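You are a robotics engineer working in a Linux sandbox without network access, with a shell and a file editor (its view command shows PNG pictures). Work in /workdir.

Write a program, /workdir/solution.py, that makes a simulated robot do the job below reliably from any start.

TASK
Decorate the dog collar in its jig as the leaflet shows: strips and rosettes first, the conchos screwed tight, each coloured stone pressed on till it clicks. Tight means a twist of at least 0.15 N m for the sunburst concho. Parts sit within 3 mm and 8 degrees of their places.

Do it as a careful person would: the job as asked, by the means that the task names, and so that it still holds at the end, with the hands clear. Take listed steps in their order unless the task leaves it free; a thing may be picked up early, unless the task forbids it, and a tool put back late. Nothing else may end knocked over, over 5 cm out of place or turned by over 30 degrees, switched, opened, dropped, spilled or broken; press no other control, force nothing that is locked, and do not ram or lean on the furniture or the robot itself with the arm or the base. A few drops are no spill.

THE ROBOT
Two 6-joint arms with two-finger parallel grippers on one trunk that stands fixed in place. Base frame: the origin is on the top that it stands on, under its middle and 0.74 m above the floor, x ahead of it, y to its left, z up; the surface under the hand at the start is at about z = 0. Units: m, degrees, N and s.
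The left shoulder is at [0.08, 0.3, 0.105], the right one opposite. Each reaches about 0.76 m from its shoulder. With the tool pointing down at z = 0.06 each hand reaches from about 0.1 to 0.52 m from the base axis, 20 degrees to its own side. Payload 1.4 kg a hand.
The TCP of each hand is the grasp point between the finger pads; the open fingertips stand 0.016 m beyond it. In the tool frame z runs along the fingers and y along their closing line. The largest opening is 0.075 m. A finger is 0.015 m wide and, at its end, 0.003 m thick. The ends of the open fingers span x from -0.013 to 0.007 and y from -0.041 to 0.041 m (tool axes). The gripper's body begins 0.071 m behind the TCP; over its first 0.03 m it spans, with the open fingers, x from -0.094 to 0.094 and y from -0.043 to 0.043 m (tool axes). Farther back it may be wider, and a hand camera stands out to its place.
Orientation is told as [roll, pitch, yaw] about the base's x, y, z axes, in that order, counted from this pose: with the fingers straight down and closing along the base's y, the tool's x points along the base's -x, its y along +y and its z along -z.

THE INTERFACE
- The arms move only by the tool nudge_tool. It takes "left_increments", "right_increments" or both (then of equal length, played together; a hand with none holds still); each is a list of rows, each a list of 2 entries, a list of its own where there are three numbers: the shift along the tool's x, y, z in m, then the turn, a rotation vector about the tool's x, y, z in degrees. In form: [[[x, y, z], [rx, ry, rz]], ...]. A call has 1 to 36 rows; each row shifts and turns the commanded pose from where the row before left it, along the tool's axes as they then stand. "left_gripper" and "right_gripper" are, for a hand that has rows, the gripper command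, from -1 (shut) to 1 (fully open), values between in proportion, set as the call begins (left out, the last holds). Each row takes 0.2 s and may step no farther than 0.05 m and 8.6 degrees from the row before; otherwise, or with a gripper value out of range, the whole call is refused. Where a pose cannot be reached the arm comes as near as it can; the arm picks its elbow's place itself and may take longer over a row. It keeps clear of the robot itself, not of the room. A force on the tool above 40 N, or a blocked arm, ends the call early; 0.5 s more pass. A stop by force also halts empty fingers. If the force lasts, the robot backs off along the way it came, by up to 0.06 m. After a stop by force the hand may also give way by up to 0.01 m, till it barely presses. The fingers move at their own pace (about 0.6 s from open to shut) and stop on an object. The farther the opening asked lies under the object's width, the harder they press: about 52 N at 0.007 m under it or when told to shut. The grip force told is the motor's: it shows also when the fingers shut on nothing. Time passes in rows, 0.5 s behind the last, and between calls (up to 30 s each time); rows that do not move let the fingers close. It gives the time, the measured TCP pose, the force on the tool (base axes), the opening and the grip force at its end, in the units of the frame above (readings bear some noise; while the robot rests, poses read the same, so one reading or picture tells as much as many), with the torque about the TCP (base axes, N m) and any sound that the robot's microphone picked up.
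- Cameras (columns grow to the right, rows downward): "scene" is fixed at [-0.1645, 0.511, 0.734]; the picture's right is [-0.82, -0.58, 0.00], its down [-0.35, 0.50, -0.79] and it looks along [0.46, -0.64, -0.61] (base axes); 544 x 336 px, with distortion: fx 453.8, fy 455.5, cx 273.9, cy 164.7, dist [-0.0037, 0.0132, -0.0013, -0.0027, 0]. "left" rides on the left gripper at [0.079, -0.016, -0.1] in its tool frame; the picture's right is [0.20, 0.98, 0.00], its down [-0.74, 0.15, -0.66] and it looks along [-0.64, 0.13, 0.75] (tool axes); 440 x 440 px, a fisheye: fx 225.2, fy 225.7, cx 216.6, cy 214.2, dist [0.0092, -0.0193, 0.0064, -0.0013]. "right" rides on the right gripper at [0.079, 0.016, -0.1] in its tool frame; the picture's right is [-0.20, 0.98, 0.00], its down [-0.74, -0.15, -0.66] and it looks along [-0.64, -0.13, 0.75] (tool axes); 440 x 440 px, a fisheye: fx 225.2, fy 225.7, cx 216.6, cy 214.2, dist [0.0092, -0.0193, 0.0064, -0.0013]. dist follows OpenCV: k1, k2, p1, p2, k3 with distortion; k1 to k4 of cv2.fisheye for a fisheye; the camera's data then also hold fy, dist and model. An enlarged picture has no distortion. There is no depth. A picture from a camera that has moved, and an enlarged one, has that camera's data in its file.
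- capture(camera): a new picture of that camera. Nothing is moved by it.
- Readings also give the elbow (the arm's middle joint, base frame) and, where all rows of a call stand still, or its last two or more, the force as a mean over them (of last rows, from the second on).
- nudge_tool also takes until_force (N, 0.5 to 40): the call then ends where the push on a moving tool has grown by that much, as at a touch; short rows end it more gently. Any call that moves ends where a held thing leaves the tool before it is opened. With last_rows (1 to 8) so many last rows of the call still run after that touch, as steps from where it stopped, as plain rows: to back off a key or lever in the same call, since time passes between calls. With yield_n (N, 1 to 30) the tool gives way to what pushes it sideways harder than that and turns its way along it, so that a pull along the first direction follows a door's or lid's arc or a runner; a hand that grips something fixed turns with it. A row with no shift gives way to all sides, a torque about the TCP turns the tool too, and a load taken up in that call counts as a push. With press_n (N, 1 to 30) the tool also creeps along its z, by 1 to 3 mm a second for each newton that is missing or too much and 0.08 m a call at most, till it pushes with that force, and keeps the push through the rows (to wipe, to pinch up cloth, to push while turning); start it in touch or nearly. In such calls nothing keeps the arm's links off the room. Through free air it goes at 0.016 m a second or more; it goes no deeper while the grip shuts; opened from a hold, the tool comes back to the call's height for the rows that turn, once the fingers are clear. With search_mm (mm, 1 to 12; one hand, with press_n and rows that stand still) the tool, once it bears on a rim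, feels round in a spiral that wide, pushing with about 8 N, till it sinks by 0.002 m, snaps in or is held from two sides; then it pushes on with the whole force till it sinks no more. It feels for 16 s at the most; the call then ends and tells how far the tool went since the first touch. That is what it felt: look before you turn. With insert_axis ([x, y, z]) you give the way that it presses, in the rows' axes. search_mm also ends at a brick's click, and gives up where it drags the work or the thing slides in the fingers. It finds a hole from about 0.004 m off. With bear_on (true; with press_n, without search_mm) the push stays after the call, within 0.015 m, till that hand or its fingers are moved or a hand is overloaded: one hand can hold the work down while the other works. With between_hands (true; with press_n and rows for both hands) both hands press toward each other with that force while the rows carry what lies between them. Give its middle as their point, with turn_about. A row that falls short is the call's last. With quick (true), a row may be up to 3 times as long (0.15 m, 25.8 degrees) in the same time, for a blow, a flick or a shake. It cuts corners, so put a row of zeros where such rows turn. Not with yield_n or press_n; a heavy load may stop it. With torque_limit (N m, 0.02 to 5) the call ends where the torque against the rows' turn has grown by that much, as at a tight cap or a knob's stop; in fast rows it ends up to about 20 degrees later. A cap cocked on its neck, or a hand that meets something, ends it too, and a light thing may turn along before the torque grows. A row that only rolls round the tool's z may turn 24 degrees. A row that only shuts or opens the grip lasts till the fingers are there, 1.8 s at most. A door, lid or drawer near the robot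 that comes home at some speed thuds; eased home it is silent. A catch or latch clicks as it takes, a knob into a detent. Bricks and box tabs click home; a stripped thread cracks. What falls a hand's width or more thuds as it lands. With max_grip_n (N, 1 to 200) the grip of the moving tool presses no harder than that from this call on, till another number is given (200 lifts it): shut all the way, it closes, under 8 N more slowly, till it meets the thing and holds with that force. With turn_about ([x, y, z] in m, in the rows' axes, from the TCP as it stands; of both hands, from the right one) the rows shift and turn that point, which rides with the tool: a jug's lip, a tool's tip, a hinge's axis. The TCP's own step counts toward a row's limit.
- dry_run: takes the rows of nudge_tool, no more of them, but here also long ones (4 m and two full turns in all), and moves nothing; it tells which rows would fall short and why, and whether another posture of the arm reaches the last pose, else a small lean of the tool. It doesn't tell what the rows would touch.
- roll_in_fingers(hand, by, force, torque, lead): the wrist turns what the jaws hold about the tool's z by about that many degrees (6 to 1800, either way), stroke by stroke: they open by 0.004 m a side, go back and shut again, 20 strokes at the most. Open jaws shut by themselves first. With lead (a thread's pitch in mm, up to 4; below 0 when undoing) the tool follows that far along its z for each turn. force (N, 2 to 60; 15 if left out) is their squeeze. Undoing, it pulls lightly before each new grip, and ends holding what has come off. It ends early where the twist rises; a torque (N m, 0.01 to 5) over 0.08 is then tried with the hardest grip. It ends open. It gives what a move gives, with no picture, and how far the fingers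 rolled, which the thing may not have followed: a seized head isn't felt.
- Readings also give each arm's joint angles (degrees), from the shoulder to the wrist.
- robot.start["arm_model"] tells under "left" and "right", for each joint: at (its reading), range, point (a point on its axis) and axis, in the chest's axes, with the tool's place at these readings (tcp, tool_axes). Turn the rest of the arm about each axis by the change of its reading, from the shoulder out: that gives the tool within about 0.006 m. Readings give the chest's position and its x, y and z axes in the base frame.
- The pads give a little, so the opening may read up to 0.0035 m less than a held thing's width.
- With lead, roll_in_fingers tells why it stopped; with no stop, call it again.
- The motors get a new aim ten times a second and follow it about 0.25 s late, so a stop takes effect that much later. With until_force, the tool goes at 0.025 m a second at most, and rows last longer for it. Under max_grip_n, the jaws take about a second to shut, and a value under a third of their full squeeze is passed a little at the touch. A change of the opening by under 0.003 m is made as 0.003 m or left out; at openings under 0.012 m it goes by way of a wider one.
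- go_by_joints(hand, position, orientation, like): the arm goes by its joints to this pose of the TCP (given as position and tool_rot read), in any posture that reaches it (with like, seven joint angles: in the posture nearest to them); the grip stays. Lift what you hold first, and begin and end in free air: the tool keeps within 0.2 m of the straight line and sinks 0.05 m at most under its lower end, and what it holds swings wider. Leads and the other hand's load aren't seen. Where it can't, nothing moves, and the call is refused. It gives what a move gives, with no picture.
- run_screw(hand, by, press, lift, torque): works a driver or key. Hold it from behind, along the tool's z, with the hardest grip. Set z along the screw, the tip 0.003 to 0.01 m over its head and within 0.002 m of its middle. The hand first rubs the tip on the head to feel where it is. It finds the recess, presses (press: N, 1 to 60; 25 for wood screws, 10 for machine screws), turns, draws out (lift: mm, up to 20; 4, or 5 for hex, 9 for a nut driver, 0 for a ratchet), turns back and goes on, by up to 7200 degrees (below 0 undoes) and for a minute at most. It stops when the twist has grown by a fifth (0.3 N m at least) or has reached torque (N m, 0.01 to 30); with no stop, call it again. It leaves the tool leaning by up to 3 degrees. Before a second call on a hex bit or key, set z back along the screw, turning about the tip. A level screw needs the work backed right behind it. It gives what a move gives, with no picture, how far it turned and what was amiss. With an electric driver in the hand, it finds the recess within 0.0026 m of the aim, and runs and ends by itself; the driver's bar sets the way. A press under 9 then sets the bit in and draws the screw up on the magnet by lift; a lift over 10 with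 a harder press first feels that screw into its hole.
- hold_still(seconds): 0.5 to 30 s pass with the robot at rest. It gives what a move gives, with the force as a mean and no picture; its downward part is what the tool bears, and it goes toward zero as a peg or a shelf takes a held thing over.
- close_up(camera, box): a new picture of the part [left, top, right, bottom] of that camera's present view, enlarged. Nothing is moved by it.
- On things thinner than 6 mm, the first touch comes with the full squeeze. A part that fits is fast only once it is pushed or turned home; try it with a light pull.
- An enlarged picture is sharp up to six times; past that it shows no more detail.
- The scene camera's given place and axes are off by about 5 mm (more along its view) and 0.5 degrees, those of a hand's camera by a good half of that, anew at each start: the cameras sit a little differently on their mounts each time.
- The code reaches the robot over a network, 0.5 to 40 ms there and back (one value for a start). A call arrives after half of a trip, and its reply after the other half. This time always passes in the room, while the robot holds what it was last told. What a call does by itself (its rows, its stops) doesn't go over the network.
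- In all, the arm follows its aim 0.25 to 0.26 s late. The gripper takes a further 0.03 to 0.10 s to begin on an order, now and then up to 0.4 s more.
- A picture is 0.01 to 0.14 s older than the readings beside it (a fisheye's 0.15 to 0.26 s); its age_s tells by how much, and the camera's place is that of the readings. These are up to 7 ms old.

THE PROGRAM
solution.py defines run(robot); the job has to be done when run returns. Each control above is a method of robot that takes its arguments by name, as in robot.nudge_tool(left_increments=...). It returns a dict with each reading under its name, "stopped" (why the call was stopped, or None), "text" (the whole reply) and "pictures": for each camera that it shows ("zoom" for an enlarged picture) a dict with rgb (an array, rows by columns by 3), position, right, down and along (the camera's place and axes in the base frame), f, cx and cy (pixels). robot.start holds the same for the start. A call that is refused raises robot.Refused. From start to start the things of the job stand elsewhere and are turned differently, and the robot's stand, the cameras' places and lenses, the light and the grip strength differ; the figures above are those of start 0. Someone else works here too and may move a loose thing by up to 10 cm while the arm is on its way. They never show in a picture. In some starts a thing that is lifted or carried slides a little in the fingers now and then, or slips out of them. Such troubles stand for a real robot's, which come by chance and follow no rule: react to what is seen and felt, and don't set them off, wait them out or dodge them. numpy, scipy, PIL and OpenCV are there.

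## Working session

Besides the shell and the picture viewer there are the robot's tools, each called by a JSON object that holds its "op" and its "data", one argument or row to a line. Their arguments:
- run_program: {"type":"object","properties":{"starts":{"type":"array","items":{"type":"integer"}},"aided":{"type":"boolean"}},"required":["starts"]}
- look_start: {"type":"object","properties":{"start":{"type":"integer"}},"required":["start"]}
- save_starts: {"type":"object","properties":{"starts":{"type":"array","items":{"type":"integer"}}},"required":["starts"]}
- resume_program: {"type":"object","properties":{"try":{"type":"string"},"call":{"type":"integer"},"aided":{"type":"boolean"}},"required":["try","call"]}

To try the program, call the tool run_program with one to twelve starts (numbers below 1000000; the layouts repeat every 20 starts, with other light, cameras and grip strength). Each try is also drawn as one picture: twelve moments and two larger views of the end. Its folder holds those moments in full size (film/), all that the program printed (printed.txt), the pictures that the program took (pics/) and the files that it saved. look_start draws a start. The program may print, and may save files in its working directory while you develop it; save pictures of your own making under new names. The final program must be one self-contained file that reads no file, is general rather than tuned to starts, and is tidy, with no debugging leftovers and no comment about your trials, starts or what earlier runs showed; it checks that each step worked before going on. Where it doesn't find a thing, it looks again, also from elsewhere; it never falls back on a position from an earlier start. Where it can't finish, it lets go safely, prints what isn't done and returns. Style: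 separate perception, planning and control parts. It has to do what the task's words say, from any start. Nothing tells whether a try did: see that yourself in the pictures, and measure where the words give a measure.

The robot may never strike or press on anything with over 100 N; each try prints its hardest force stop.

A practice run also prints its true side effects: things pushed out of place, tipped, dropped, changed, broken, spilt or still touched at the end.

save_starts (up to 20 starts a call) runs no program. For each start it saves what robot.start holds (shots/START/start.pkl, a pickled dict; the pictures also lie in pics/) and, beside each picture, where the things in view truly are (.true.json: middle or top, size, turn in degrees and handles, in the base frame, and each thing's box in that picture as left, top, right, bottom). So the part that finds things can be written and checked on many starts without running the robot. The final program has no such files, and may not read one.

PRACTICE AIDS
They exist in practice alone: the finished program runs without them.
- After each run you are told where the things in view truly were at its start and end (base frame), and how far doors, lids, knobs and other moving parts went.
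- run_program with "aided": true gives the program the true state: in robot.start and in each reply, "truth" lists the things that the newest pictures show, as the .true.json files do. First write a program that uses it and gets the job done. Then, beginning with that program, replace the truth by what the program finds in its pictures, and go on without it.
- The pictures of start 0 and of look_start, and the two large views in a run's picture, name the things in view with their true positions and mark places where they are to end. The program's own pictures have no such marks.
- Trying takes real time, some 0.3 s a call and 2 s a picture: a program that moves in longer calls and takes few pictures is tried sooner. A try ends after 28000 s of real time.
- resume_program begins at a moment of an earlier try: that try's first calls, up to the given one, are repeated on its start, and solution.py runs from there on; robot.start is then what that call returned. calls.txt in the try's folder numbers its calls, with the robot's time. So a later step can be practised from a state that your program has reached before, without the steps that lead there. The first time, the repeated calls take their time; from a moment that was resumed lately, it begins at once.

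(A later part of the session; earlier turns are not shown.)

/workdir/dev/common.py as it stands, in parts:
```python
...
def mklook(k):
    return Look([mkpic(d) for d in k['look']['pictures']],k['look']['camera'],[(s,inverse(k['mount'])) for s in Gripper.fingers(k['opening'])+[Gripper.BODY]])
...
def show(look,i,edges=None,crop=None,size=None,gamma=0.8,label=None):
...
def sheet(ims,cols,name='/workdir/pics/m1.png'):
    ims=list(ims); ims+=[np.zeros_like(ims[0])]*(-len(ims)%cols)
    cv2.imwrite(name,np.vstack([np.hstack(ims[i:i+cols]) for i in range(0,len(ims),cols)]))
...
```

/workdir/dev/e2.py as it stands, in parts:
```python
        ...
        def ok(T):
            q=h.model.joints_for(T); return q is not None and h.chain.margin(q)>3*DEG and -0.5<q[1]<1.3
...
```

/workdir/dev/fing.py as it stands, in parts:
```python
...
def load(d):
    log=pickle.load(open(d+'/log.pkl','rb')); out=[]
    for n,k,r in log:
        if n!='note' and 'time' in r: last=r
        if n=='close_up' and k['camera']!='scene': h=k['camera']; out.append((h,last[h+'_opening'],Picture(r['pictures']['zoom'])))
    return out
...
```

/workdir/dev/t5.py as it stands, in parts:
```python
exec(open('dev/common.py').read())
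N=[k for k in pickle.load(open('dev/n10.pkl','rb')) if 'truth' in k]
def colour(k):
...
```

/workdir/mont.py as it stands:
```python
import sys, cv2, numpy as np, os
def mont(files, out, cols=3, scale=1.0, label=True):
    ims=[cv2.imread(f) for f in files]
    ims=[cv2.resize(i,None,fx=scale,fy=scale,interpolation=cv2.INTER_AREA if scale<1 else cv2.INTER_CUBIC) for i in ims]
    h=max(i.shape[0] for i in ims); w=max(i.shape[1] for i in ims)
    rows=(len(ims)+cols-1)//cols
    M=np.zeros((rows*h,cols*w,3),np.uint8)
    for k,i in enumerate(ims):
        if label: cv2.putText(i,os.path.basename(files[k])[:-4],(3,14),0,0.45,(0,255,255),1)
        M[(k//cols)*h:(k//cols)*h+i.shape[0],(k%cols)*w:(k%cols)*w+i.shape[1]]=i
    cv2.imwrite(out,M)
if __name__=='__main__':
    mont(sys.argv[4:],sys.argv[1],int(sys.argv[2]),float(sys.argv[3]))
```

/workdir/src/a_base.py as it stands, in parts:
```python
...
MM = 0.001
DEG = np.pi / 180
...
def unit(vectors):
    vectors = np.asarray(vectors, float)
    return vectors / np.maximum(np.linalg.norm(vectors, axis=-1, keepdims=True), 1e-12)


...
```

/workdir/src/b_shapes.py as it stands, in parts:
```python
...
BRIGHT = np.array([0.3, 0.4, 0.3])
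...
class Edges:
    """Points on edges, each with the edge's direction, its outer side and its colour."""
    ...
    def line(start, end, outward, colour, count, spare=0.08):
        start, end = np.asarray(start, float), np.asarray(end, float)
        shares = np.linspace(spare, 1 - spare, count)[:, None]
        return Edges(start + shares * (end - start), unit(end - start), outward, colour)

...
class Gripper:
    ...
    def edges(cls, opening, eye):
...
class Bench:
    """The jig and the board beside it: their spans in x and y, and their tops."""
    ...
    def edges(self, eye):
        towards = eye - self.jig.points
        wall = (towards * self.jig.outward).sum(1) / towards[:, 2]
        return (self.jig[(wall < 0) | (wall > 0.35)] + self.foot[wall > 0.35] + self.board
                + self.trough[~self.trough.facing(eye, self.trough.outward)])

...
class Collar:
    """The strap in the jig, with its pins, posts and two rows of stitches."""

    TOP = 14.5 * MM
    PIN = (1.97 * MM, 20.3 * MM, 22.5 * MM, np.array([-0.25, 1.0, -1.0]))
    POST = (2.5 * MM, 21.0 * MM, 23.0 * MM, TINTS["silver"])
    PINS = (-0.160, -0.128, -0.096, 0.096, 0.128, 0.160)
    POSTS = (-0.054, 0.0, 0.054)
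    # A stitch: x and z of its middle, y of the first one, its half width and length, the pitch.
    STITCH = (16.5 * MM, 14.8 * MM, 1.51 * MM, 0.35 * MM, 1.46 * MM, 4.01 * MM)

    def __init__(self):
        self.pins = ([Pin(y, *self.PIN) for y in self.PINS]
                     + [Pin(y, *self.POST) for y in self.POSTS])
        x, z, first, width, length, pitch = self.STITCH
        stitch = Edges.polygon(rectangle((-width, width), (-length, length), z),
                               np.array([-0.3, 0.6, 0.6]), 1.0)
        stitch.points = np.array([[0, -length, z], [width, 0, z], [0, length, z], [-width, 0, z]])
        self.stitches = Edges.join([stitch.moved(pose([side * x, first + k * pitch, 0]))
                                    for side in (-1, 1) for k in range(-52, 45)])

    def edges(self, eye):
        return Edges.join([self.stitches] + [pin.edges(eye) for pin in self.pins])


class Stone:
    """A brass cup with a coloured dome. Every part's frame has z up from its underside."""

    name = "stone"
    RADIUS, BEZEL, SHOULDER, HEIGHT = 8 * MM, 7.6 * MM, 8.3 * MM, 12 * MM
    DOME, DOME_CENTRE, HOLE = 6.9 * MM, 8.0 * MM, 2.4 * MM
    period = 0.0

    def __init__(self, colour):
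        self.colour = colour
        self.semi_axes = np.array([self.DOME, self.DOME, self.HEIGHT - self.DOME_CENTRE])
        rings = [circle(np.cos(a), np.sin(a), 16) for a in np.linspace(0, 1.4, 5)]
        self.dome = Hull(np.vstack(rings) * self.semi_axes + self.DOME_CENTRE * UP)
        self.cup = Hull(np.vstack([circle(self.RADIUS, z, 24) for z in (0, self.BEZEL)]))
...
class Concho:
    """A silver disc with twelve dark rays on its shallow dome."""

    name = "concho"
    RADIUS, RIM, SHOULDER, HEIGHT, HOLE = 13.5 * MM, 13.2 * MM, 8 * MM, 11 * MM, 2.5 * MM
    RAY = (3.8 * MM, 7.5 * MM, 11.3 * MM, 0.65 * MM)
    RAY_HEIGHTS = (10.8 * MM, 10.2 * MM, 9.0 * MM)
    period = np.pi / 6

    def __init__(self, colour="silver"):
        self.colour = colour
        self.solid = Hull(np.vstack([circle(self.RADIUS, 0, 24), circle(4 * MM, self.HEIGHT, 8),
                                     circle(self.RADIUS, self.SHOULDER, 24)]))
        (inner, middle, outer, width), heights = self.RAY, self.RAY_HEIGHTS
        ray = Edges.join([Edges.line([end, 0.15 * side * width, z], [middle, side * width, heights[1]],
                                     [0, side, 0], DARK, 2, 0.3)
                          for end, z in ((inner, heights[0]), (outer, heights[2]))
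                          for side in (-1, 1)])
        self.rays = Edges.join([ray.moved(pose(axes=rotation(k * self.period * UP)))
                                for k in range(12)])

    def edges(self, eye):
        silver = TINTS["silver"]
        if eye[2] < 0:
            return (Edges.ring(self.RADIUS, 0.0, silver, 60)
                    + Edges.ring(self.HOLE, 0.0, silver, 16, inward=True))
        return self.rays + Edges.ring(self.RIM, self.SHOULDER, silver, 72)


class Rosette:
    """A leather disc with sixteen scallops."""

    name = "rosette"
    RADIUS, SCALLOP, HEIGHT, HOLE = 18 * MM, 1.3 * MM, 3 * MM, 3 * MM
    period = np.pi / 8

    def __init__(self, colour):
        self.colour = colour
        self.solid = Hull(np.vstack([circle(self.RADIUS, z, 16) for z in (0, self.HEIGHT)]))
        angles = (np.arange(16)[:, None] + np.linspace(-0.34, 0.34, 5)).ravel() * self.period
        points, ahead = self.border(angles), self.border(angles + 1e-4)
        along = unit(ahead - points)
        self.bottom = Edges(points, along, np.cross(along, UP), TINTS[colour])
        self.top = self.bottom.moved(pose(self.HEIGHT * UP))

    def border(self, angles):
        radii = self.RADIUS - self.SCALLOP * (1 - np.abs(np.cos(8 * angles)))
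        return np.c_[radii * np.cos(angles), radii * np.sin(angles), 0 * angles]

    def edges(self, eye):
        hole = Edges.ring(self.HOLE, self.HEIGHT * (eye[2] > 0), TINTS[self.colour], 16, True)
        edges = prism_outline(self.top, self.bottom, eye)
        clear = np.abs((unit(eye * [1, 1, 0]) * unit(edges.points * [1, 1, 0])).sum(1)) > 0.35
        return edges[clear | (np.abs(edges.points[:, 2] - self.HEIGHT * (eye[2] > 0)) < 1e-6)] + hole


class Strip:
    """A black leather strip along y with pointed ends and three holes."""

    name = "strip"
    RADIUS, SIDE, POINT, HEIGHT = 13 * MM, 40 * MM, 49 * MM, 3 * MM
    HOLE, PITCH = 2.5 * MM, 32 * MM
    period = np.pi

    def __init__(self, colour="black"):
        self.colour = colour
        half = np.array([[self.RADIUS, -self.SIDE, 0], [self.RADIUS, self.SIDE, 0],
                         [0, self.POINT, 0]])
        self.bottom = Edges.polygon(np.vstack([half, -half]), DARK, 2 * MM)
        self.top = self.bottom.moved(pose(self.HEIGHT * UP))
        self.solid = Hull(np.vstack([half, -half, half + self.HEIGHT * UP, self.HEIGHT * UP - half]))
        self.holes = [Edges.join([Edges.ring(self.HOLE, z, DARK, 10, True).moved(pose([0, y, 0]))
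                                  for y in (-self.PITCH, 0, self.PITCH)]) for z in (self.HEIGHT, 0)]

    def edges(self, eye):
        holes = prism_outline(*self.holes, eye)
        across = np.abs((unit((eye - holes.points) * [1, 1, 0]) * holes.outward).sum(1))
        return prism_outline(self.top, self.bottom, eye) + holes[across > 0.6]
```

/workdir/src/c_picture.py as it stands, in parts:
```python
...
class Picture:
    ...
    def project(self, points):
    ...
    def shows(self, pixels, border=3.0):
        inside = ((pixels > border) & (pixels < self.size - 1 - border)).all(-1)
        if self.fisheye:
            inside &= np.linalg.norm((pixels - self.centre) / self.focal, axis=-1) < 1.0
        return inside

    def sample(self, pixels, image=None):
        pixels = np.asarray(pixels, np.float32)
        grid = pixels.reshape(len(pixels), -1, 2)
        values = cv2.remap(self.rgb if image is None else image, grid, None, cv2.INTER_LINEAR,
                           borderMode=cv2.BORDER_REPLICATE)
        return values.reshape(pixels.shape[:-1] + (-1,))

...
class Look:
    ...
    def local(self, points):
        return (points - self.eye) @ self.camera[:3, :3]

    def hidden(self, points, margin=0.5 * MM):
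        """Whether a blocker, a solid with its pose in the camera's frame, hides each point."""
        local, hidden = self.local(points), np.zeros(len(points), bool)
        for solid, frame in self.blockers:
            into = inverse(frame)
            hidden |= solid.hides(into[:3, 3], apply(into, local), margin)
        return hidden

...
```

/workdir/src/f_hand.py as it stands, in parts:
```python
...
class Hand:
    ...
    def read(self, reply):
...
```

```bash
cd /workdir; python3 - <<'E'
s=open('src/b_shapes.py').read()
def rep(a,b):
    global s
    assert a in s,a; s=s.replace(a,b)
rep("8 * MM, 7.6 * MM, 8.3 * MM, 12 * MM","8 * MM, 7.15 * MM, 7.78 * MM, 12.15 * MM")
rep("6.9 * MM, 8.0 * MM, 2.4 * MM","6.89 * MM, 7.72 * MM, 2.4 * MM")
rep("13.5 * MM, 13.2 * MM, 8 * MM, 11 * MM","13.5 * MM, 13.52 * MM, 7.6 * MM, 11 * MM")
rep("(3.8 * MM, 7.5 * MM, 11.3 * MM, 0.65 * MM)","(2.69 * MM, 8.23 * MM, 11.81 * MM, 0.83 * MM)")
rep("(10.8 * MM, 10.2 * MM, 9.0 * MM)","(11.13 * MM, 10.12 * MM, 8.47 * MM)")
rep("18 * MM, 1.3 * MM, 3 * MM, 3 * MM","18.27 * MM, 1.55 * MM, 3 * MM, 2.95 * MM")
rep("13 * MM, 40 * MM, 49 * MM, 3 * MM","12.86 * MM, 40.8 * MM, 49.15 * MM, 3 * MM")
rep("2.5 * MM, 32 * MM","2.96 * MM, 32 * MM")
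rep("TOP = 14.5 * MM","TOP = 14.3 * MM")
rep("(1.97 * MM, 20.3 * MM, 22.5 * MM,","(1.96 * MM, 20.0 * MM, 22.2 * MM,")
rep("(2.5 * MM, 21.0 * MM, 23.0 * MM,","(2.54 * MM, 20.95 * MM, 22.8 * MM,")
rep("(16.5 * MM, 14.8 * MM, 1.51 * MM, 0.35 * MM, 1.46 * MM, 4.01 * MM)","(16.47 * MM, 14.35 * MM, 1.55 * MM, 0.39 * MM, 1.49 * MM, 4.01 * MM)")
open('src/b_shapes.py','w').write(s)
E
cat > dev/t7.py <<'E'
exec(open('dev/common.py').read())
N=pickle.load(open('dev/n10.pkl','rb'))
def leaf(x,y0,y1,lean,L):
    d=np.array([np.sin(lean),0,np.cos(lean)])*L; a=np.array([x,y0,0.002]); b=np.array([x,y1,0.002])
    return Edges.line(a,b,-d,BRIGHT,60)+Edges.line(a,a+d,[0,-1,0],BRIGHT,40)+Edges.line(b,b+d,[0,1,0],BRIGHT,40)
for d in ('010_start26','010_start33'):
    L=[mklook(k) for k in N if k['dir']==d]; 
    for l in L: l.pictures=l.pictures[:1]
    def sc(e):
        t=0
        for l in L[::2]:
            P=e.points[~l.hidden(e.points)]; O=e.outward[~l.hidden(e.points)]; p=l.pictures[0]; u=p.project(l.local(P-unit(O)*0.003)); v=p.project(l.local(P+unit(O)*0.003)); ok=p.shows(u)&p.shows(v)
            if ok.any(): t+=(p.sample(u[ok])[:,2]-p.sample(v[ok])[:,2]).sum()
        return t
    x=max(np.arange(0.24,0.28,0.001),key=lambda x:sc(leaf(x,-.2,.2,.5,.3)[:60]))
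    y0,le=max([(y,a) for y in np.arange(-0.3,-0.15,0.003) for a in np.arange(10,70,2)*DEG],key=lambda t:sc(leaf(x,t[0],.2,t[1],.25)[60:100]))
    y1,le1=max([(y,a) for y in np.arange(0.15,0.3,0.003) for a in np.arange(10,70,2)*DEG],key=lambda t:sc(leaf(x,-.2,t[0],t[1],.25)[100:]))
    print(d,x,y0,y1,le/DEG,le1/DEG)
k=[k for k in N if k['tag']=='survey']
sheet([show(mklook(a),0,Bench().edges(mklook(a).eye),size=440) for a in k[:4]],4)
E
python3 dev/t7.py; python3 mont.py pics/m2.png 3 1 shots/5/pics/000_scene.png shots/5/pics/000_left.png shots/3/pics/000_scene.png
```

```text
010_start26 0.249 -0.23999999999999994 0.18300000000000002 44.0 29.999999999999996
010_start33 0.252 -0.24599999999999994 0.17400000000000002 32.0 22.0
```

View /workdir/pics/m1.png

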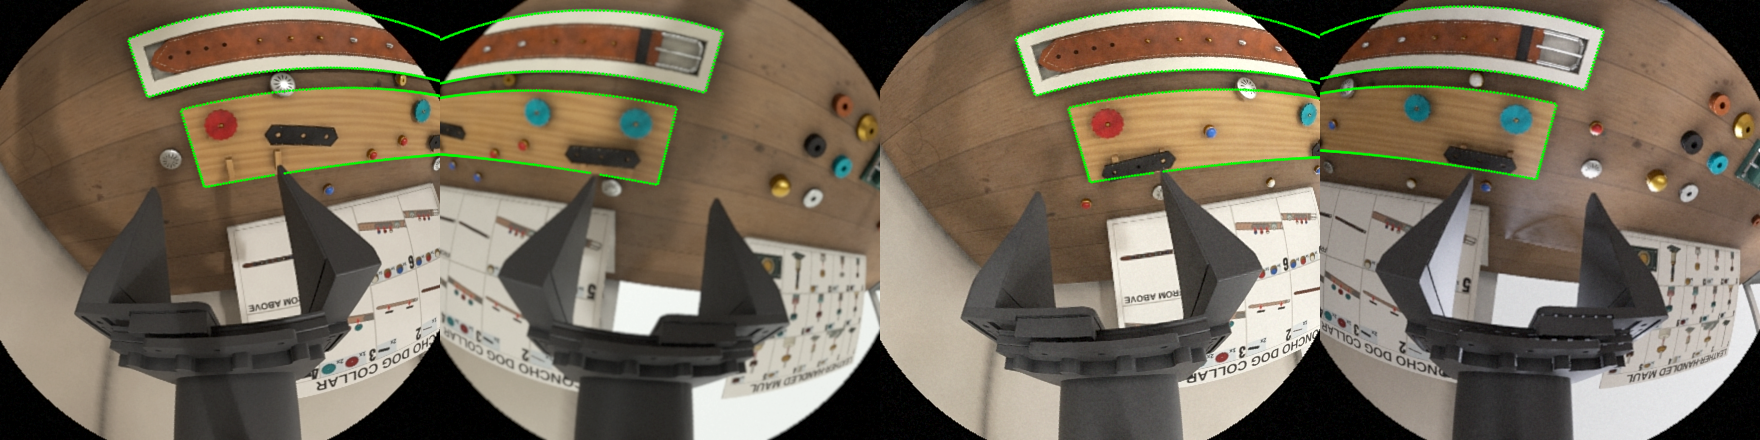

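View /workdir/pics/m2.png

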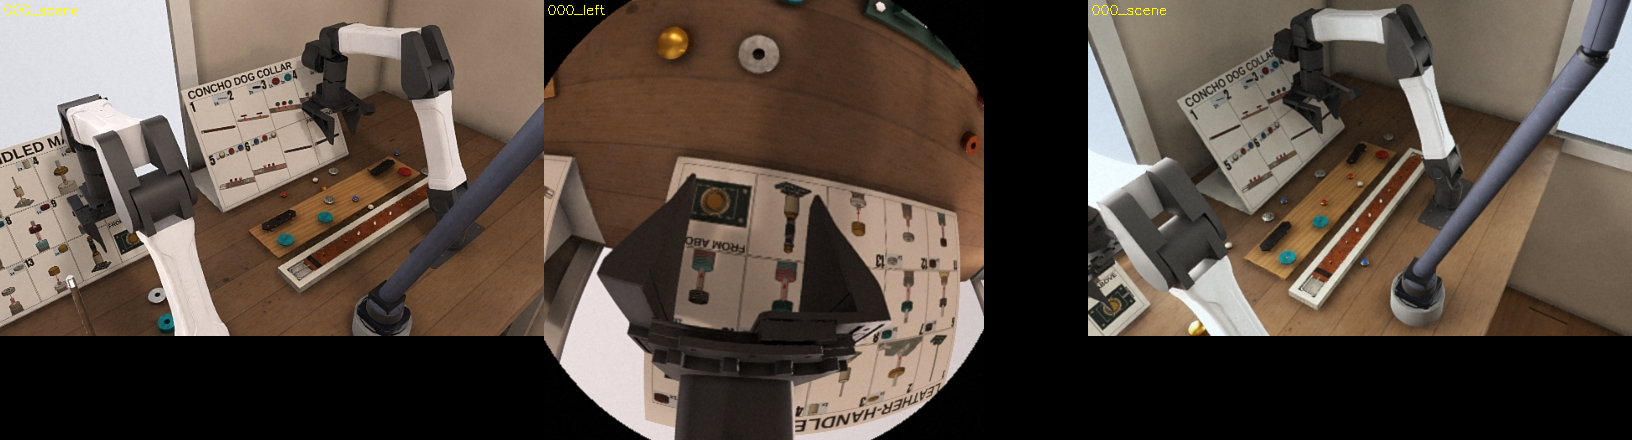

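```bash
cd /workdir; ls; ls src dev runs; cat build.sh; wc -l src/*; cat src/a_base.py
```

```text
build.sh
dev
mont.py
pics
runs
shots
solution.py
src
start0
truth20.txt
dev:
an1.py
ba.py
ba2.pkl
ba2.py
ba3.pkl
ba3.py
ba4.pkl
ba4.py
ba5.pkl
ba5.py
ba6.pkl
ba6.py
ba7.py
common.py
e1.py
e2.py
fing.py
fing2.py
fing3.py
harness.py
kin.py
lib0.py
lib1.py
n10.pkl
o1.py
o2.py
ortho0.py
plot.py
stiff.py
t1.py
t2.py
t3.py
t4.py
t5.py
t6.py
t7.py

runs:
002_start4
003_start1
004_start0
005_start22
005_start24
005_start26
005_start28
005_start31
005_start33
005_start35
005_start37
006_start24
006_start28
006_start31
007_start0
007_start24
008_start24
009_start22
009_start24
009_start28
009_start31
009_start33
009_start35
010_start24
010_start26
010_start33

src:
a_base.py
b_shapes.py
c_picture.py
f_hand.py
#!/bin/bash
cd /workdir; cat src/[a-z]_*.py "$@" > solution.py; python3 -c "import solution"
  179 src/a_base.py
  335 src/b_shapes.py
  356 src/c_picture.py
  158 src/f_hand.py
 1028 total
"""Decorates the dog collar in its jig: strips, rosettes, conchos, stones.

The file has five parts: geometry, the shapes of the things, perception, planning and
control. All poses are 4 x 4 matrices in the bench frame, whose origin lies on the table
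under the collar's middle post, with y along the collar toward the buckle and z up.
"""
from dataclasses import dataclass, field

import cv2
import numpy as np
from scipy.ndimage import gaussian_filter1d
from scipy.spatial import ConvexHull
from scipy.spatial.transform import Rotation

# ======================================================================================
# Geometry
# ======================================================================================

MM = 0.001
DEG = np.pi / 180
UP = np.array([0.0, 0.0, 1.0])
TOOL_DOWN = np.diag([-1.0, 1.0, -1.0])
HANDS = ("right", "left")


def unit(vectors):
    vectors = np.asarray(vectors, float)
    return vectors / np.maximum(np.linalg.norm(vectors, axis=-1, keepdims=True), 1e-12)


def rotation(vector):
    return cv2.Rodrigues(np.asarray(vector, float))[0]


def rotation_vector(matrix):
    return Rotation.from_matrix(matrix).as_rotvec()


def pose(position=(0, 0, 0), axes=np.eye(3)):
    result = np.eye(4)
    result[:3, :3], result[:3, 3] = axes, position
    return result


def inverse(frame):
    return pose(-frame[:3, :3].T @ frame[:3, 3], frame[:3, :3].T)


def apply(frame, points):
    return np.asarray(points) @ frame[:3, :3].T + frame[:3, 3]


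def shifted(frame, shift):
    return pose(shift) @ frame


def motion(twist, pivot):
    """The rigid motion that turns by twist[3:] about the pivot and shifts by twist[:3]."""
    turn = rotation(twist[3:])
    return pose(pivot + twist[:3] - turn @ pivot, turn)


def twist_of(frame, pivot):
    return np.r_[apply(frame, pivot) - pivot, rotation_vector(frame[:3, :3])]


def difference(goal, frame):
    return twist_of(goal @ inverse(frame), frame[:3, 3])


def angle_between(a, b):
    return float(np.arccos(np.clip(unit(a) @ unit(b), -1, 1)))


def turn_onto(a, b):
    """The smallest rotation that brings direction a to direction b."""
    axis = np.cross(a, b)
    if np.linalg.norm(axis) < 1e-9:
        axis = np.cross(a, [0.6, 0.8, 0.01])
    return rotation(unit(axis) * angle_between(a, b))


def yaw_of(frame):
    return float(np.arctan2(frame[1, 0], frame[0, 0]))


def wrapped(angle, period=2 * np.pi):
    return (angle + period / 2) % period - period / 2


def circle(radius, height, count, phase=0.0):
    angles = phase + np.arange(count) * 2 * np.pi / count
    return np.c_[radius * np.cos(angles), radius * np.sin(angles), np.full(count, height)]


def spread(shift, turn):
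    """A diagonal covariance of a twist from its standard deviations."""
    return np.diag(np.r_[np.broadcast_to(shift, 3), np.broadcast_to(turn, 3)] ** 2)


class Chain:
    """The forward and inverse kinematics of one arm, as its readings tell them."""

    JOINTS = [0, 1, 3, 4, 5, 6]

    def __init__(self, start, hand):
        model = start["arm_model"][hand]
        chest = np.array([0.0, 0.0, start["chest position"][2]])
        self.rest = np.array(model["at"])[self.JOINTS] * DEG
        self.limits = np.array(model["range"])[self.JOINTS] * DEG
        self.points = np.array(model["point"])[self.JOINTS] + chest
        self.axes = unit(np.array(model["axis"])[self.JOINTS])
        left, _, right = np.linalg.svd(np.array(model["tool_axes"]).T)
        self.tool = pose(model["tcp"] + chest, left @ right)

    def solve(self, joints):
        """The tool's pose, and the axis and a point on the axis of each joint."""
        turn, shift = np.eye(3), np.zeros(3)
        axes, points = np.empty((6, 3)), np.empty((6, 3))
        for i, angle in enumerate(joints - self.rest):
            axes[i], points[i] = turn @ self.axes[i], turn @ self.points[i] + shift
            turn = turn @ rotation(self.axes[i] * angle)
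            shift = points[i] - turn @ self.points[i]
        return pose(shift, turn) @ self.tool, axes, points

    def forward(self, joints):
        return self.solve(joints)[0]

    def jacobian(self, joints):
        tool, axes, points = self.solve(joints)
        return np.vstack([np.cross(axes, tool[:3, 3] - points).T, axes.T])

    def guess(self, goal):
        """An elbow-up posture that faces the goal."""
        reach = goal[:2, 3] - self.points[0, :2]
        heading = np.arctan2(reach[1], reach[0])
        roll = wrapped(yaw_of(goal @ pose(axes=TOOL_DOWN)) - heading)
        signs = np.sign(self.axes[:, 2])
        return np.array([heading * signs[0], 0.5, 1.6, 1.0, np.pi / 2, roll * signs[5]])

    def backward(self, goal, joints=None):
        """The joint angles that reach the goal, or None; the limits are not checked."""
        joints = np.array(self.guess(goal) if joints is None else joints)
        for _ in range(25):
            tool, axes, points = self.solve(joints)
            error = np.r_[goal[:3, 3] - tool[:3, 3],
                          cv2.Rodrigues(goal[:3, :3] @ tool[:3, :3].T)[0].ravel()]
            if np.abs(error).max() < 2e-5:
                return joints
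            jacobian = np.vstack([np.cross(axes, tool[:3, 3] - points).T, axes.T])
            step = np.linalg.solve(jacobian.T @ jacobian + 1e-6 * np.eye(6), jacobian.T @ error)
            joints += step * min(1.0, 0.5 / np.abs(step).max())
        return None

    def margin(self, joints):
        """How far the posture keeps from the nearest joint limit."""
        return min((joints - self.limits[:, 0]).min(), (self.limits[:, 1] - joints).min())


class Hull:
    """A convex solid."""

    def __init__(self, corners):
        self.corners = np.asarray(corners, float)
        planes = np.unique(ConvexHull(self.corners).equations.round(7), axis=0)
        self.normals, self.offsets = planes[:, :3], planes[:, 3]

    def distance(self, points):
        """At most the distance of each point from the solid; below zero inside it."""
        return (points @ self.normals.T + self.offsets).max(axis=1)

    def hides(self, eye, points, margin=0.0):
        """Whether the solid, grown by the margin, lies between the eye and each point."""
        height = self.normals @ eye + self.offsets - margin
        rate = (points - eye) @ self.normals.T
        crossing = -height / np.where(np.abs(rate) < 1e-12, 1e-12, rate)
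        enters = np.where(rate < 0, crossing, 0).max(axis=1)
        leaves = np.where(rate >= 0, crossing, 1).min(axis=1)
        return np.maximum(enters, 0) < np.minimum(leaves, 1)
```

```bash
cd /workdir; cat src/b_shapes.py
```

```text
# ======================================================================================
# The shapes of the things
# ======================================================================================

# Weights of red, green and blue whose sum falls where one leaves a thing of that colour.
BRIGHT = np.array([0.3, 0.4, 0.3])
DARK = np.array([-0.6, -0.3, -0.1])
WOOD = np.array([0.6, 0.4, 0.0])
BRASS = np.array([0.3, 0.1, -1.1])
TINTS = {"red": np.array([0.5, -1.0, 0.5]), "blue": np.array([-0.6, 0.0, 0.6]),
         "teal": np.array([-0.8, 0.4, 0.4]), "white": np.array([0.0, 0.0, 1.0]),
         "silver": np.array([0.0, 0.0, 1.0]), "black": DARK}


class Edges:
    """Points on edges, each with the edge's direction, its outer side and its colour."""

    def __init__(self, points, along, outward, colour):
        self.points = np.asarray(points, float).reshape(-1, 3)
        self.along, self.outward, self.colour = (
            np.broadcast_to(np.asarray(value, float), self.points.shape)
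            for value in (along, outward, colour))

    def __len__(self):
        return len(self.points)

    def __add__(self, other):
        return Edges(*(np.vstack(pair) for pair in zip(self.columns(), other.columns())))

    def __getitem__(self, chosen):
        return Edges(*(column[chosen] for column in self.columns()))

    def columns(self):
        return self.points, self.along, self.outward, self.colour

    def moved(self, frame):
        turn = frame[:3, :3].T
        return Edges(apply(frame, self.points), self.along @ turn, self.outward @ turn,
                     self.colour)

    def facing(self, eye, normals):
        return ((eye - self.points) * normals).sum(1) > 0

    @staticmethod
    def join(parts):
        return Edges(*(np.vstack(column) for column in zip(*(p.columns() for p in parts))))

    @staticmethod
    def line(start, end, outward, colour, count, spare=0.08):
        start, end = np.asarray(start, float), np.asarray(end, float)
        shares = np.linspace(spare, 1 - spare, count)[:, None]
        return Edges(start + shares * (end - start), unit(end - start), outward, colour)

    @staticmethod
    def polygon(corners, colour, spacing, inward=False):
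        """The sides of a level polygon whose corners run anticlockwise."""
        sides = []
        for start, end in zip(corners, np.roll(corners, -1, axis=0)):
            length = np.linalg.norm(end - start)
            outward = np.cross(unit(end - start), -UP if inward else UP)
            sides.append(Edges.line(start, end, outward, colour, int(length / spacing) + 1,
                                    min(0.25, 0.6 * spacing / length)))
        return Edges.join(sides)

    @staticmethod
    def ring(radius, height, colour, count, inward=False):
        radial = circle(1.0, 0.0, count)
        return Edges(circle(radius, height, count), np.cross(UP, radial),
                     -radial if inward else radial, colour)

    @staticmethod
    def flanks(radius, bottom, top, eye, colour, count):
        """The two lines along which an upright cylinder turns away from the eye."""
        heading = np.arctan2(eye[1], eye[0])
        aside = np.arccos(min(1.0, radius / np.hypot(eye[0], eye[1])))
        radials = [np.array([np.cos(a), np.sin(a), 0]) for a in (heading - aside, heading + aside)]
        return Edges.join([Edges.line(radius * radial + bottom * UP, radius * radial + top * UP,
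                                      radial, colour, count, 0.15) for radial in radials])


def rectangle(xs, ys, z):
    return np.array([[xs[0], ys[0], z], [xs[1], ys[0], z], [xs[1], ys[1], z], [xs[0], ys[1], z]])


def within(points, box, grown=0.0):
    xs, ys = box[:2]
    return ((points[..., 0] > xs[0] - grown) & (points[..., 0] < xs[1] + grown)
            & (points[..., 1] > ys[0] - grown) & (points[..., 1] < ys[1] + grown))


class Gripper:
    """The hand in the tool's frame. A finger's corners are told from its pad outward."""

    TIP = 16 * MM
    FULL_OPENING = 75 * MM
    PAD_NEAR, PAD_FAR, PAD_SLANT, NAIL, OUTER, KINK, SHANK = np.array([
        [5.5, 0, 16], [-5.0, 0, 16.2], [-20.1, 0, -0.4], [5.5, 1.47, 16.24],
        [5.83, 3.2, 15], [6.0, 7.4, -9.7], [6.14, 13.0, -24.2]]) * MM
    END = np.array([[6, 0, 16.2], [6, 3, 16.2], [-5, 0, 16.2], [-5, 3, 16.2], [6, 0, -10],
                    [6, 7.4, -10], [-29, 0, -10], [-29, 6, -10]]) * MM
    ROOT = np.array([[6, 0, -10], [6, 7.4, -10], [-29, 0, -10], [-29, 6, -10], [8, 0, -72],
                     [8, 28, -72], [8, 27, -55], [-80, 0, -72], [-80, 20, -72]]) * MM
    BODY = Hull([[x, y, z] for x in (-0.094, 0.02) for y in (-0.06, 0.06) for z in (-0.062, -0.25)])
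    cache = {}

    @classmethod
    def fingers(cls, opening):
        key = round(opening / (0.2 * MM))
        if key not in cls.cache:
            cls.cache[key] = [Hull((corners + [0, opening / 2, 0]) * [1, side, 1])
                              for corners in (cls.END, cls.ROOT) for side in (-1, 1)]
        return cls.cache[key]

    @classmethod
    def edges(cls, opening, eye):
        parts = []
        for side in (-1, 1):
            lines = [(cls.OUTER, cls.KINK, [0, 1, 0], 12), (cls.KINK, cls.SHANK, [0, 1, 0], 8),
                     (cls.NAIL - [0, 0.3 * MM, 0], cls.NAIL + [0, 0.3 * MM, 0], UP, 5)]
            if side * eye[1] < opening / 2 - 3 * MM:
                lines += [(cls.PAD_NEAR, cls.PAD_FAR, [0, -1, 0], 8),
                          (cls.PAD_FAR, cls.PAD_SLANT, [0, -1, 0], 12)]
            mirror, out = np.array([1, side, 1]), np.array([0, opening / 2, 0])
            parts += [Edges.line((start + out) * mirror, (end + out) * mirror, outward * mirror,
                                 DARK, count, 0.12) for start, end, outward, count in lines]
        return Edges.join(parts)


def prism_outline(top, bottom, eye):
    """The outline of a prism from the edges of its top and bottom faces."""
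    wall_shows = top.facing(eye, top.outward)
    if eye[2] < bottom.points[0, 2]:
        wall_shows = ~wall_shows
    return top[~wall_shows] + bottom[wall_shows]


class Bench:
    """The jig and the board beside it: their spans in x and y, and their tops."""

    JIG = ((-0.0341, 0.0341), (-0.2833, 0.2577), 0.0166)
    TROUGH = ((-0.020, 0.020), (-0.2713, 0.2457), 0.0166)
    BOARD = ((0.0601, 0.1699), (-0.255, 0.2344), 0.008)
    PEGS = {(0.085, -0.215): (170, 30, 35), (0.085, 0.075): (30, 140, 140),
            (0.085, 0.195): (30, 140, 140)}

    def __init__(self):
        self.jig = Edges.polygon(rectangle(*self.JIG), BRIGHT, 4 * MM)
        self.foot = Edges.polygon(rectangle(*self.JIG[:2], 0.0), BRIGHT, 4 * MM)
        self.trough = Edges.polygon(rectangle(*self.TROUGH), BRIGHT, 4 * MM, inward=True)
        self.board = Edges.polygon(rectangle(*self.BOARD), WOOD, 4 * MM)

    def edges(self, eye):
        towards = eye - self.jig.points
        wall = (towards * self.jig.outward).sum(1) / towards[:, 2]
        return (self.jig[(wall < 0) | (wall > 0.35)] + self.foot[wall > 0.35] + self.board
                + self.trough[~self.trough.facing(eye, self.trough.outward)])

    @classmethod
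    def height(cls, points, grown=0.0):
        return np.select([within(points, cls.JIG, grown), within(points, cls.BOARD, grown)],
                         [cls.JIG[2], cls.BOARD[2]], 0.0)

    @classmethod
    def paint(cls, points):
        """The rough colours of the bench seen from above, with the rosettes on their pegs."""
        places = [np.linalg.norm(points[..., :2] - peg, axis=-1) < 0.017 for peg in cls.PEGS]
        places += [within(points, box) for box in (cls.TROUGH, cls.JIG, cls.BOARD)]
        colours = [*cls.PEGS.values(), (140, 68, 42), (220, 215, 200), (195, 145, 75)]
        return np.select([place[..., None] for place in places], np.array(colours),
                         np.array([105, 80, 58])).astype(np.float32)


class Pin:
    """A pin or post on the collar; above its neck it is chamfered."""

    def __init__(self, y, radius, neck, top, colour):
        self.y, self.radius, self.neck, self.top, self.colour = y, radius, neck, top, colour

    def edges(self, eye):
        eye = eye - [0, self.y, 0]
        foot, neck = (Edges.ring(self.radius, z, self.colour, 16) for z in (Collar.TOP, self.neck))
        nearness = foot.outward @ unit(eye * [1, 1, 0])
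        edges = (Edges.flanks(self.radius, Collar.TOP, self.neck, eye, self.colour, 6)
                 + foot[nearness > 0.3] + neck[(nearness < -0.1) & (nearness > -0.8)])
        return edges.moved(pose([0, self.y, 0]))


class Collar:
    """The strap in the jig, with its pins, posts and two rows of stitches."""

    TOP = 14.3 * MM
    PIN = (1.96 * MM, 20.0 * MM, 22.2 * MM, np.array([-0.25, 1.0, -1.0]))
    POST = (2.54 * MM, 20.95 * MM, 22.8 * MM, TINTS["silver"])
    PINS = (-0.160, -0.128, -0.096, 0.096, 0.128, 0.160)
    POSTS = (-0.054, 0.0, 0.054)
    # A stitch: x and z of its middle, y of the first one, its half width and length, the pitch.
    STITCH = (16.47 * MM, 14.35 * MM, 1.55 * MM, 0.39 * MM, 1.49 * MM, 4.01 * MM)

    def __init__(self):
        self.pins = ([Pin(y, *self.PIN) for y in self.PINS]
                     + [Pin(y, *self.POST) for y in self.POSTS])
        x, z, first, width, length, pitch = self.STITCH
        stitch = Edges.polygon(rectangle((-width, width), (-length, length), z),
                               np.array([-0.3, 0.6, 0.6]), 1.0)
        stitch.points = np.array([[0, -length, z], [width, 0, z], [0, length, z], [-width, 0, z]])
        self.stitches = Edges.join([stitch.moved(pose([side * x, first + k * pitch, 0]))
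                                    for side in (-1, 1) for k in range(-52, 45)])

    def edges(self, eye):
        return Edges.join([self.stitches] + [pin.edges(eye) for pin in self.pins])


class Stone:
    """A brass cup with a coloured dome. Every part's frame has z up from its underside."""

    name = "stone"
    RADIUS, BEZEL, SHOULDER, HEIGHT = 8 * MM, 7.15 * MM, 7.78 * MM, 12.15 * MM
    DOME, DOME_CENTRE, HOLE = 6.89 * MM, 7.72 * MM, 2.4 * MM
    period = 0.0

    def __init__(self, colour):
        self.colour = colour
        self.semi_axes = np.array([self.DOME, self.DOME, self.HEIGHT - self.DOME_CENTRE])
        rings = [circle(np.cos(a), np.sin(a), 16) for a in np.linspace(0, 1.4, 5)]
        self.dome = Hull(np.vstack(rings) * self.semi_axes + self.DOME_CENTRE * UP)
        self.cup = Hull(np.vstack([circle(self.RADIUS, z, 24) for z in (0, self.BEZEL)]))
        self.solid = Hull(np.vstack([self.cup.corners, self.dome.corners]))

    def dome_edges(self, eye):
        centre, tint = self.DOME_CENTRE * UP, TINTS[self.colour]
        scaled = (eye - centre) / self.semi_axes
        near = 1 / np.linalg.norm(scaled)
        rim = Edges.ring(np.sqrt(1 - near ** 2), near, tint, 48)
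        rim = rim.moved(pose(axes=turn_onto(UP, scaled)))
        rim = Edges(centre + rim.points * self.semi_axes, rim.along * self.semi_axes,
                    unit(rim.outward / self.semi_axes), tint)
        rise = (self.SHOULDER - self.DOME_CENTRE) / self.semi_axes[2]
        foot = Edges.ring(self.DOME * np.sqrt(1 - rise ** 2), self.SHOULDER, tint, 48)
        foot = foot[foot.facing(eye, (foot.points - centre) / self.semi_axes ** 2)]
        edges = rim[rim.points[:, 2] > self.SHOULDER] + foot
        return edges[~self.cup.hides(eye, edges.points, -0.1 * MM)]

    def edges(self, eye):
        bezel = Edges.ring(self.RADIUS, self.BEZEL, BRASS, 40)
        base = Edges.ring(self.RADIUS, 0.0, BRASS, 40)
        wall = bezel.facing(eye, bezel.outward)
        cup = Edges.flanks(self.RADIUS, 0.0, self.BEZEL, eye, BRASS, 5)
        if eye[2] > 0:
            cup += base[wall] + bezel[~wall] + Edges(bezel.points, bezel.along, -UP, WOOD)[wall]
        else:
            cup += (Edges.ring(self.RADIUS, 0.0, np.array([0.5, 0.5, -1.0]), 40)
                    + Edges.ring(self.HOLE, 0.0, WOOD, 16, inward=True))
        return self.dome_edges(eye) + cup[~self.dome.hides(eye, cup.points, 0.3 * MM * (eye[2] > 0))]


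class Concho:
    """A silver disc with twelve dark rays on its shallow dome."""

    name = "concho"
    RADIUS, RIM, SHOULDER, HEIGHT, HOLE = 13.5 * MM, 13.52 * MM, 7.6 * MM, 11 * MM, 2.5 * MM
    RAY = (2.69 * MM, 8.23 * MM, 11.81 * MM, 0.83 * MM)
    RAY_HEIGHTS = (11.13 * MM, 10.12 * MM, 8.47 * MM)
    period = np.pi / 6

    def __init__(self, colour="silver"):
        self.colour = colour
        self.solid = Hull(np.vstack([circle(self.RADIUS, 0, 24), circle(4 * MM, self.HEIGHT, 8),
                                     circle(self.RADIUS, self.SHOULDER, 24)]))
        (inner, middle, outer, width), heights = self.RAY, self.RAY_HEIGHTS
        ray = Edges.join([Edges.line([end, 0.15 * side * width, z], [middle, side * width, heights[1]],
                                     [0, side, 0], DARK, 2, 0.3)
                          for end, z in ((inner, heights[0]), (outer, heights[2]))
                          for side in (-1, 1)])
        self.rays = Edges.join([ray.moved(pose(axes=rotation(k * self.period * UP)))
                                for k in range(12)])

    def edges(self, eye):
        silver = TINTS["silver"]
        if eye[2] < 0:
            return (Edges.ring(self.RADIUS, 0.0, silver, 60)
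                    + Edges.ring(self.HOLE, 0.0, silver, 16, inward=True))
        return self.rays + Edges.ring(self.RIM, self.SHOULDER, silver, 72)


class Rosette:
    """A leather disc with sixteen scallops."""

    name = "rosette"
    RADIUS, SCALLOP, HEIGHT, HOLE = 18.27 * MM, 1.55 * MM, 3 * MM, 2.95 * MM
    period = np.pi / 8

    def __init__(self, colour):
        self.colour = colour
        self.solid = Hull(np.vstack([circle(self.RADIUS, z, 16) for z in (0, self.HEIGHT)]))
        angles = (np.arange(16)[:, None] + np.linspace(-0.34, 0.34, 5)).ravel() * self.period
        points, ahead = self.border(angles), self.border(angles + 1e-4)
        along = unit(ahead - points)
        self.bottom = Edges(points, along, np.cross(along, UP), TINTS[colour])
        self.top = self.bottom.moved(pose(self.HEIGHT * UP))

    def border(self, angles):
        radii = self.RADIUS - self.SCALLOP * (1 - np.abs(np.cos(8 * angles)))
        return np.c_[radii * np.cos(angles), radii * np.sin(angles), 0 * angles]

    def edges(self, eye):
        hole = Edges.ring(self.HOLE, self.HEIGHT * (eye[2] > 0), TINTS[self.colour], 16, True)
        edges = prism_outline(self.top, self.bottom, eye)
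        clear = np.abs((unit(eye * [1, 1, 0]) * unit(edges.points * [1, 1, 0])).sum(1)) > 0.35
        return edges[clear | (np.abs(edges.points[:, 2] - self.HEIGHT * (eye[2] > 0)) < 1e-6)] + hole


class Strip:
    """A black leather strip along y with pointed ends and three holes."""

    name = "strip"
    RADIUS, SIDE, POINT, HEIGHT = 12.86 * MM, 40.8 * MM, 49.15 * MM, 3 * MM
    HOLE, PITCH = 2.96 * MM, 32 * MM
    period = np.pi

    def __init__(self, colour="black"):
        self.colour = colour
        half = np.array([[self.RADIUS, -self.SIDE, 0], [self.RADIUS, self.SIDE, 0],
                         [0, self.POINT, 0]])
        self.bottom = Edges.polygon(np.vstack([half, -half]), DARK, 2 * MM)
        self.top = self.bottom.moved(pose(self.HEIGHT * UP))
        self.solid = Hull(np.vstack([half, -half, half + self.HEIGHT * UP, self.HEIGHT * UP - half]))
        self.holes = [Edges.join([Edges.ring(self.HOLE, z, DARK, 10, True).moved(pose([0, y, 0]))
                                  for y in (-self.PITCH, 0, self.PITCH)]) for z in (self.HEIGHT, 0)]

    def edges(self, eye):
        holes = prism_outline(*self.holes, eye)
        across = np.abs((unit((eye - holes.points) * [1, 1, 0]) * holes.outward).sum(1))
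        return prism_outline(self.top, self.bottom, eye) + holes[across > 0.6]
```

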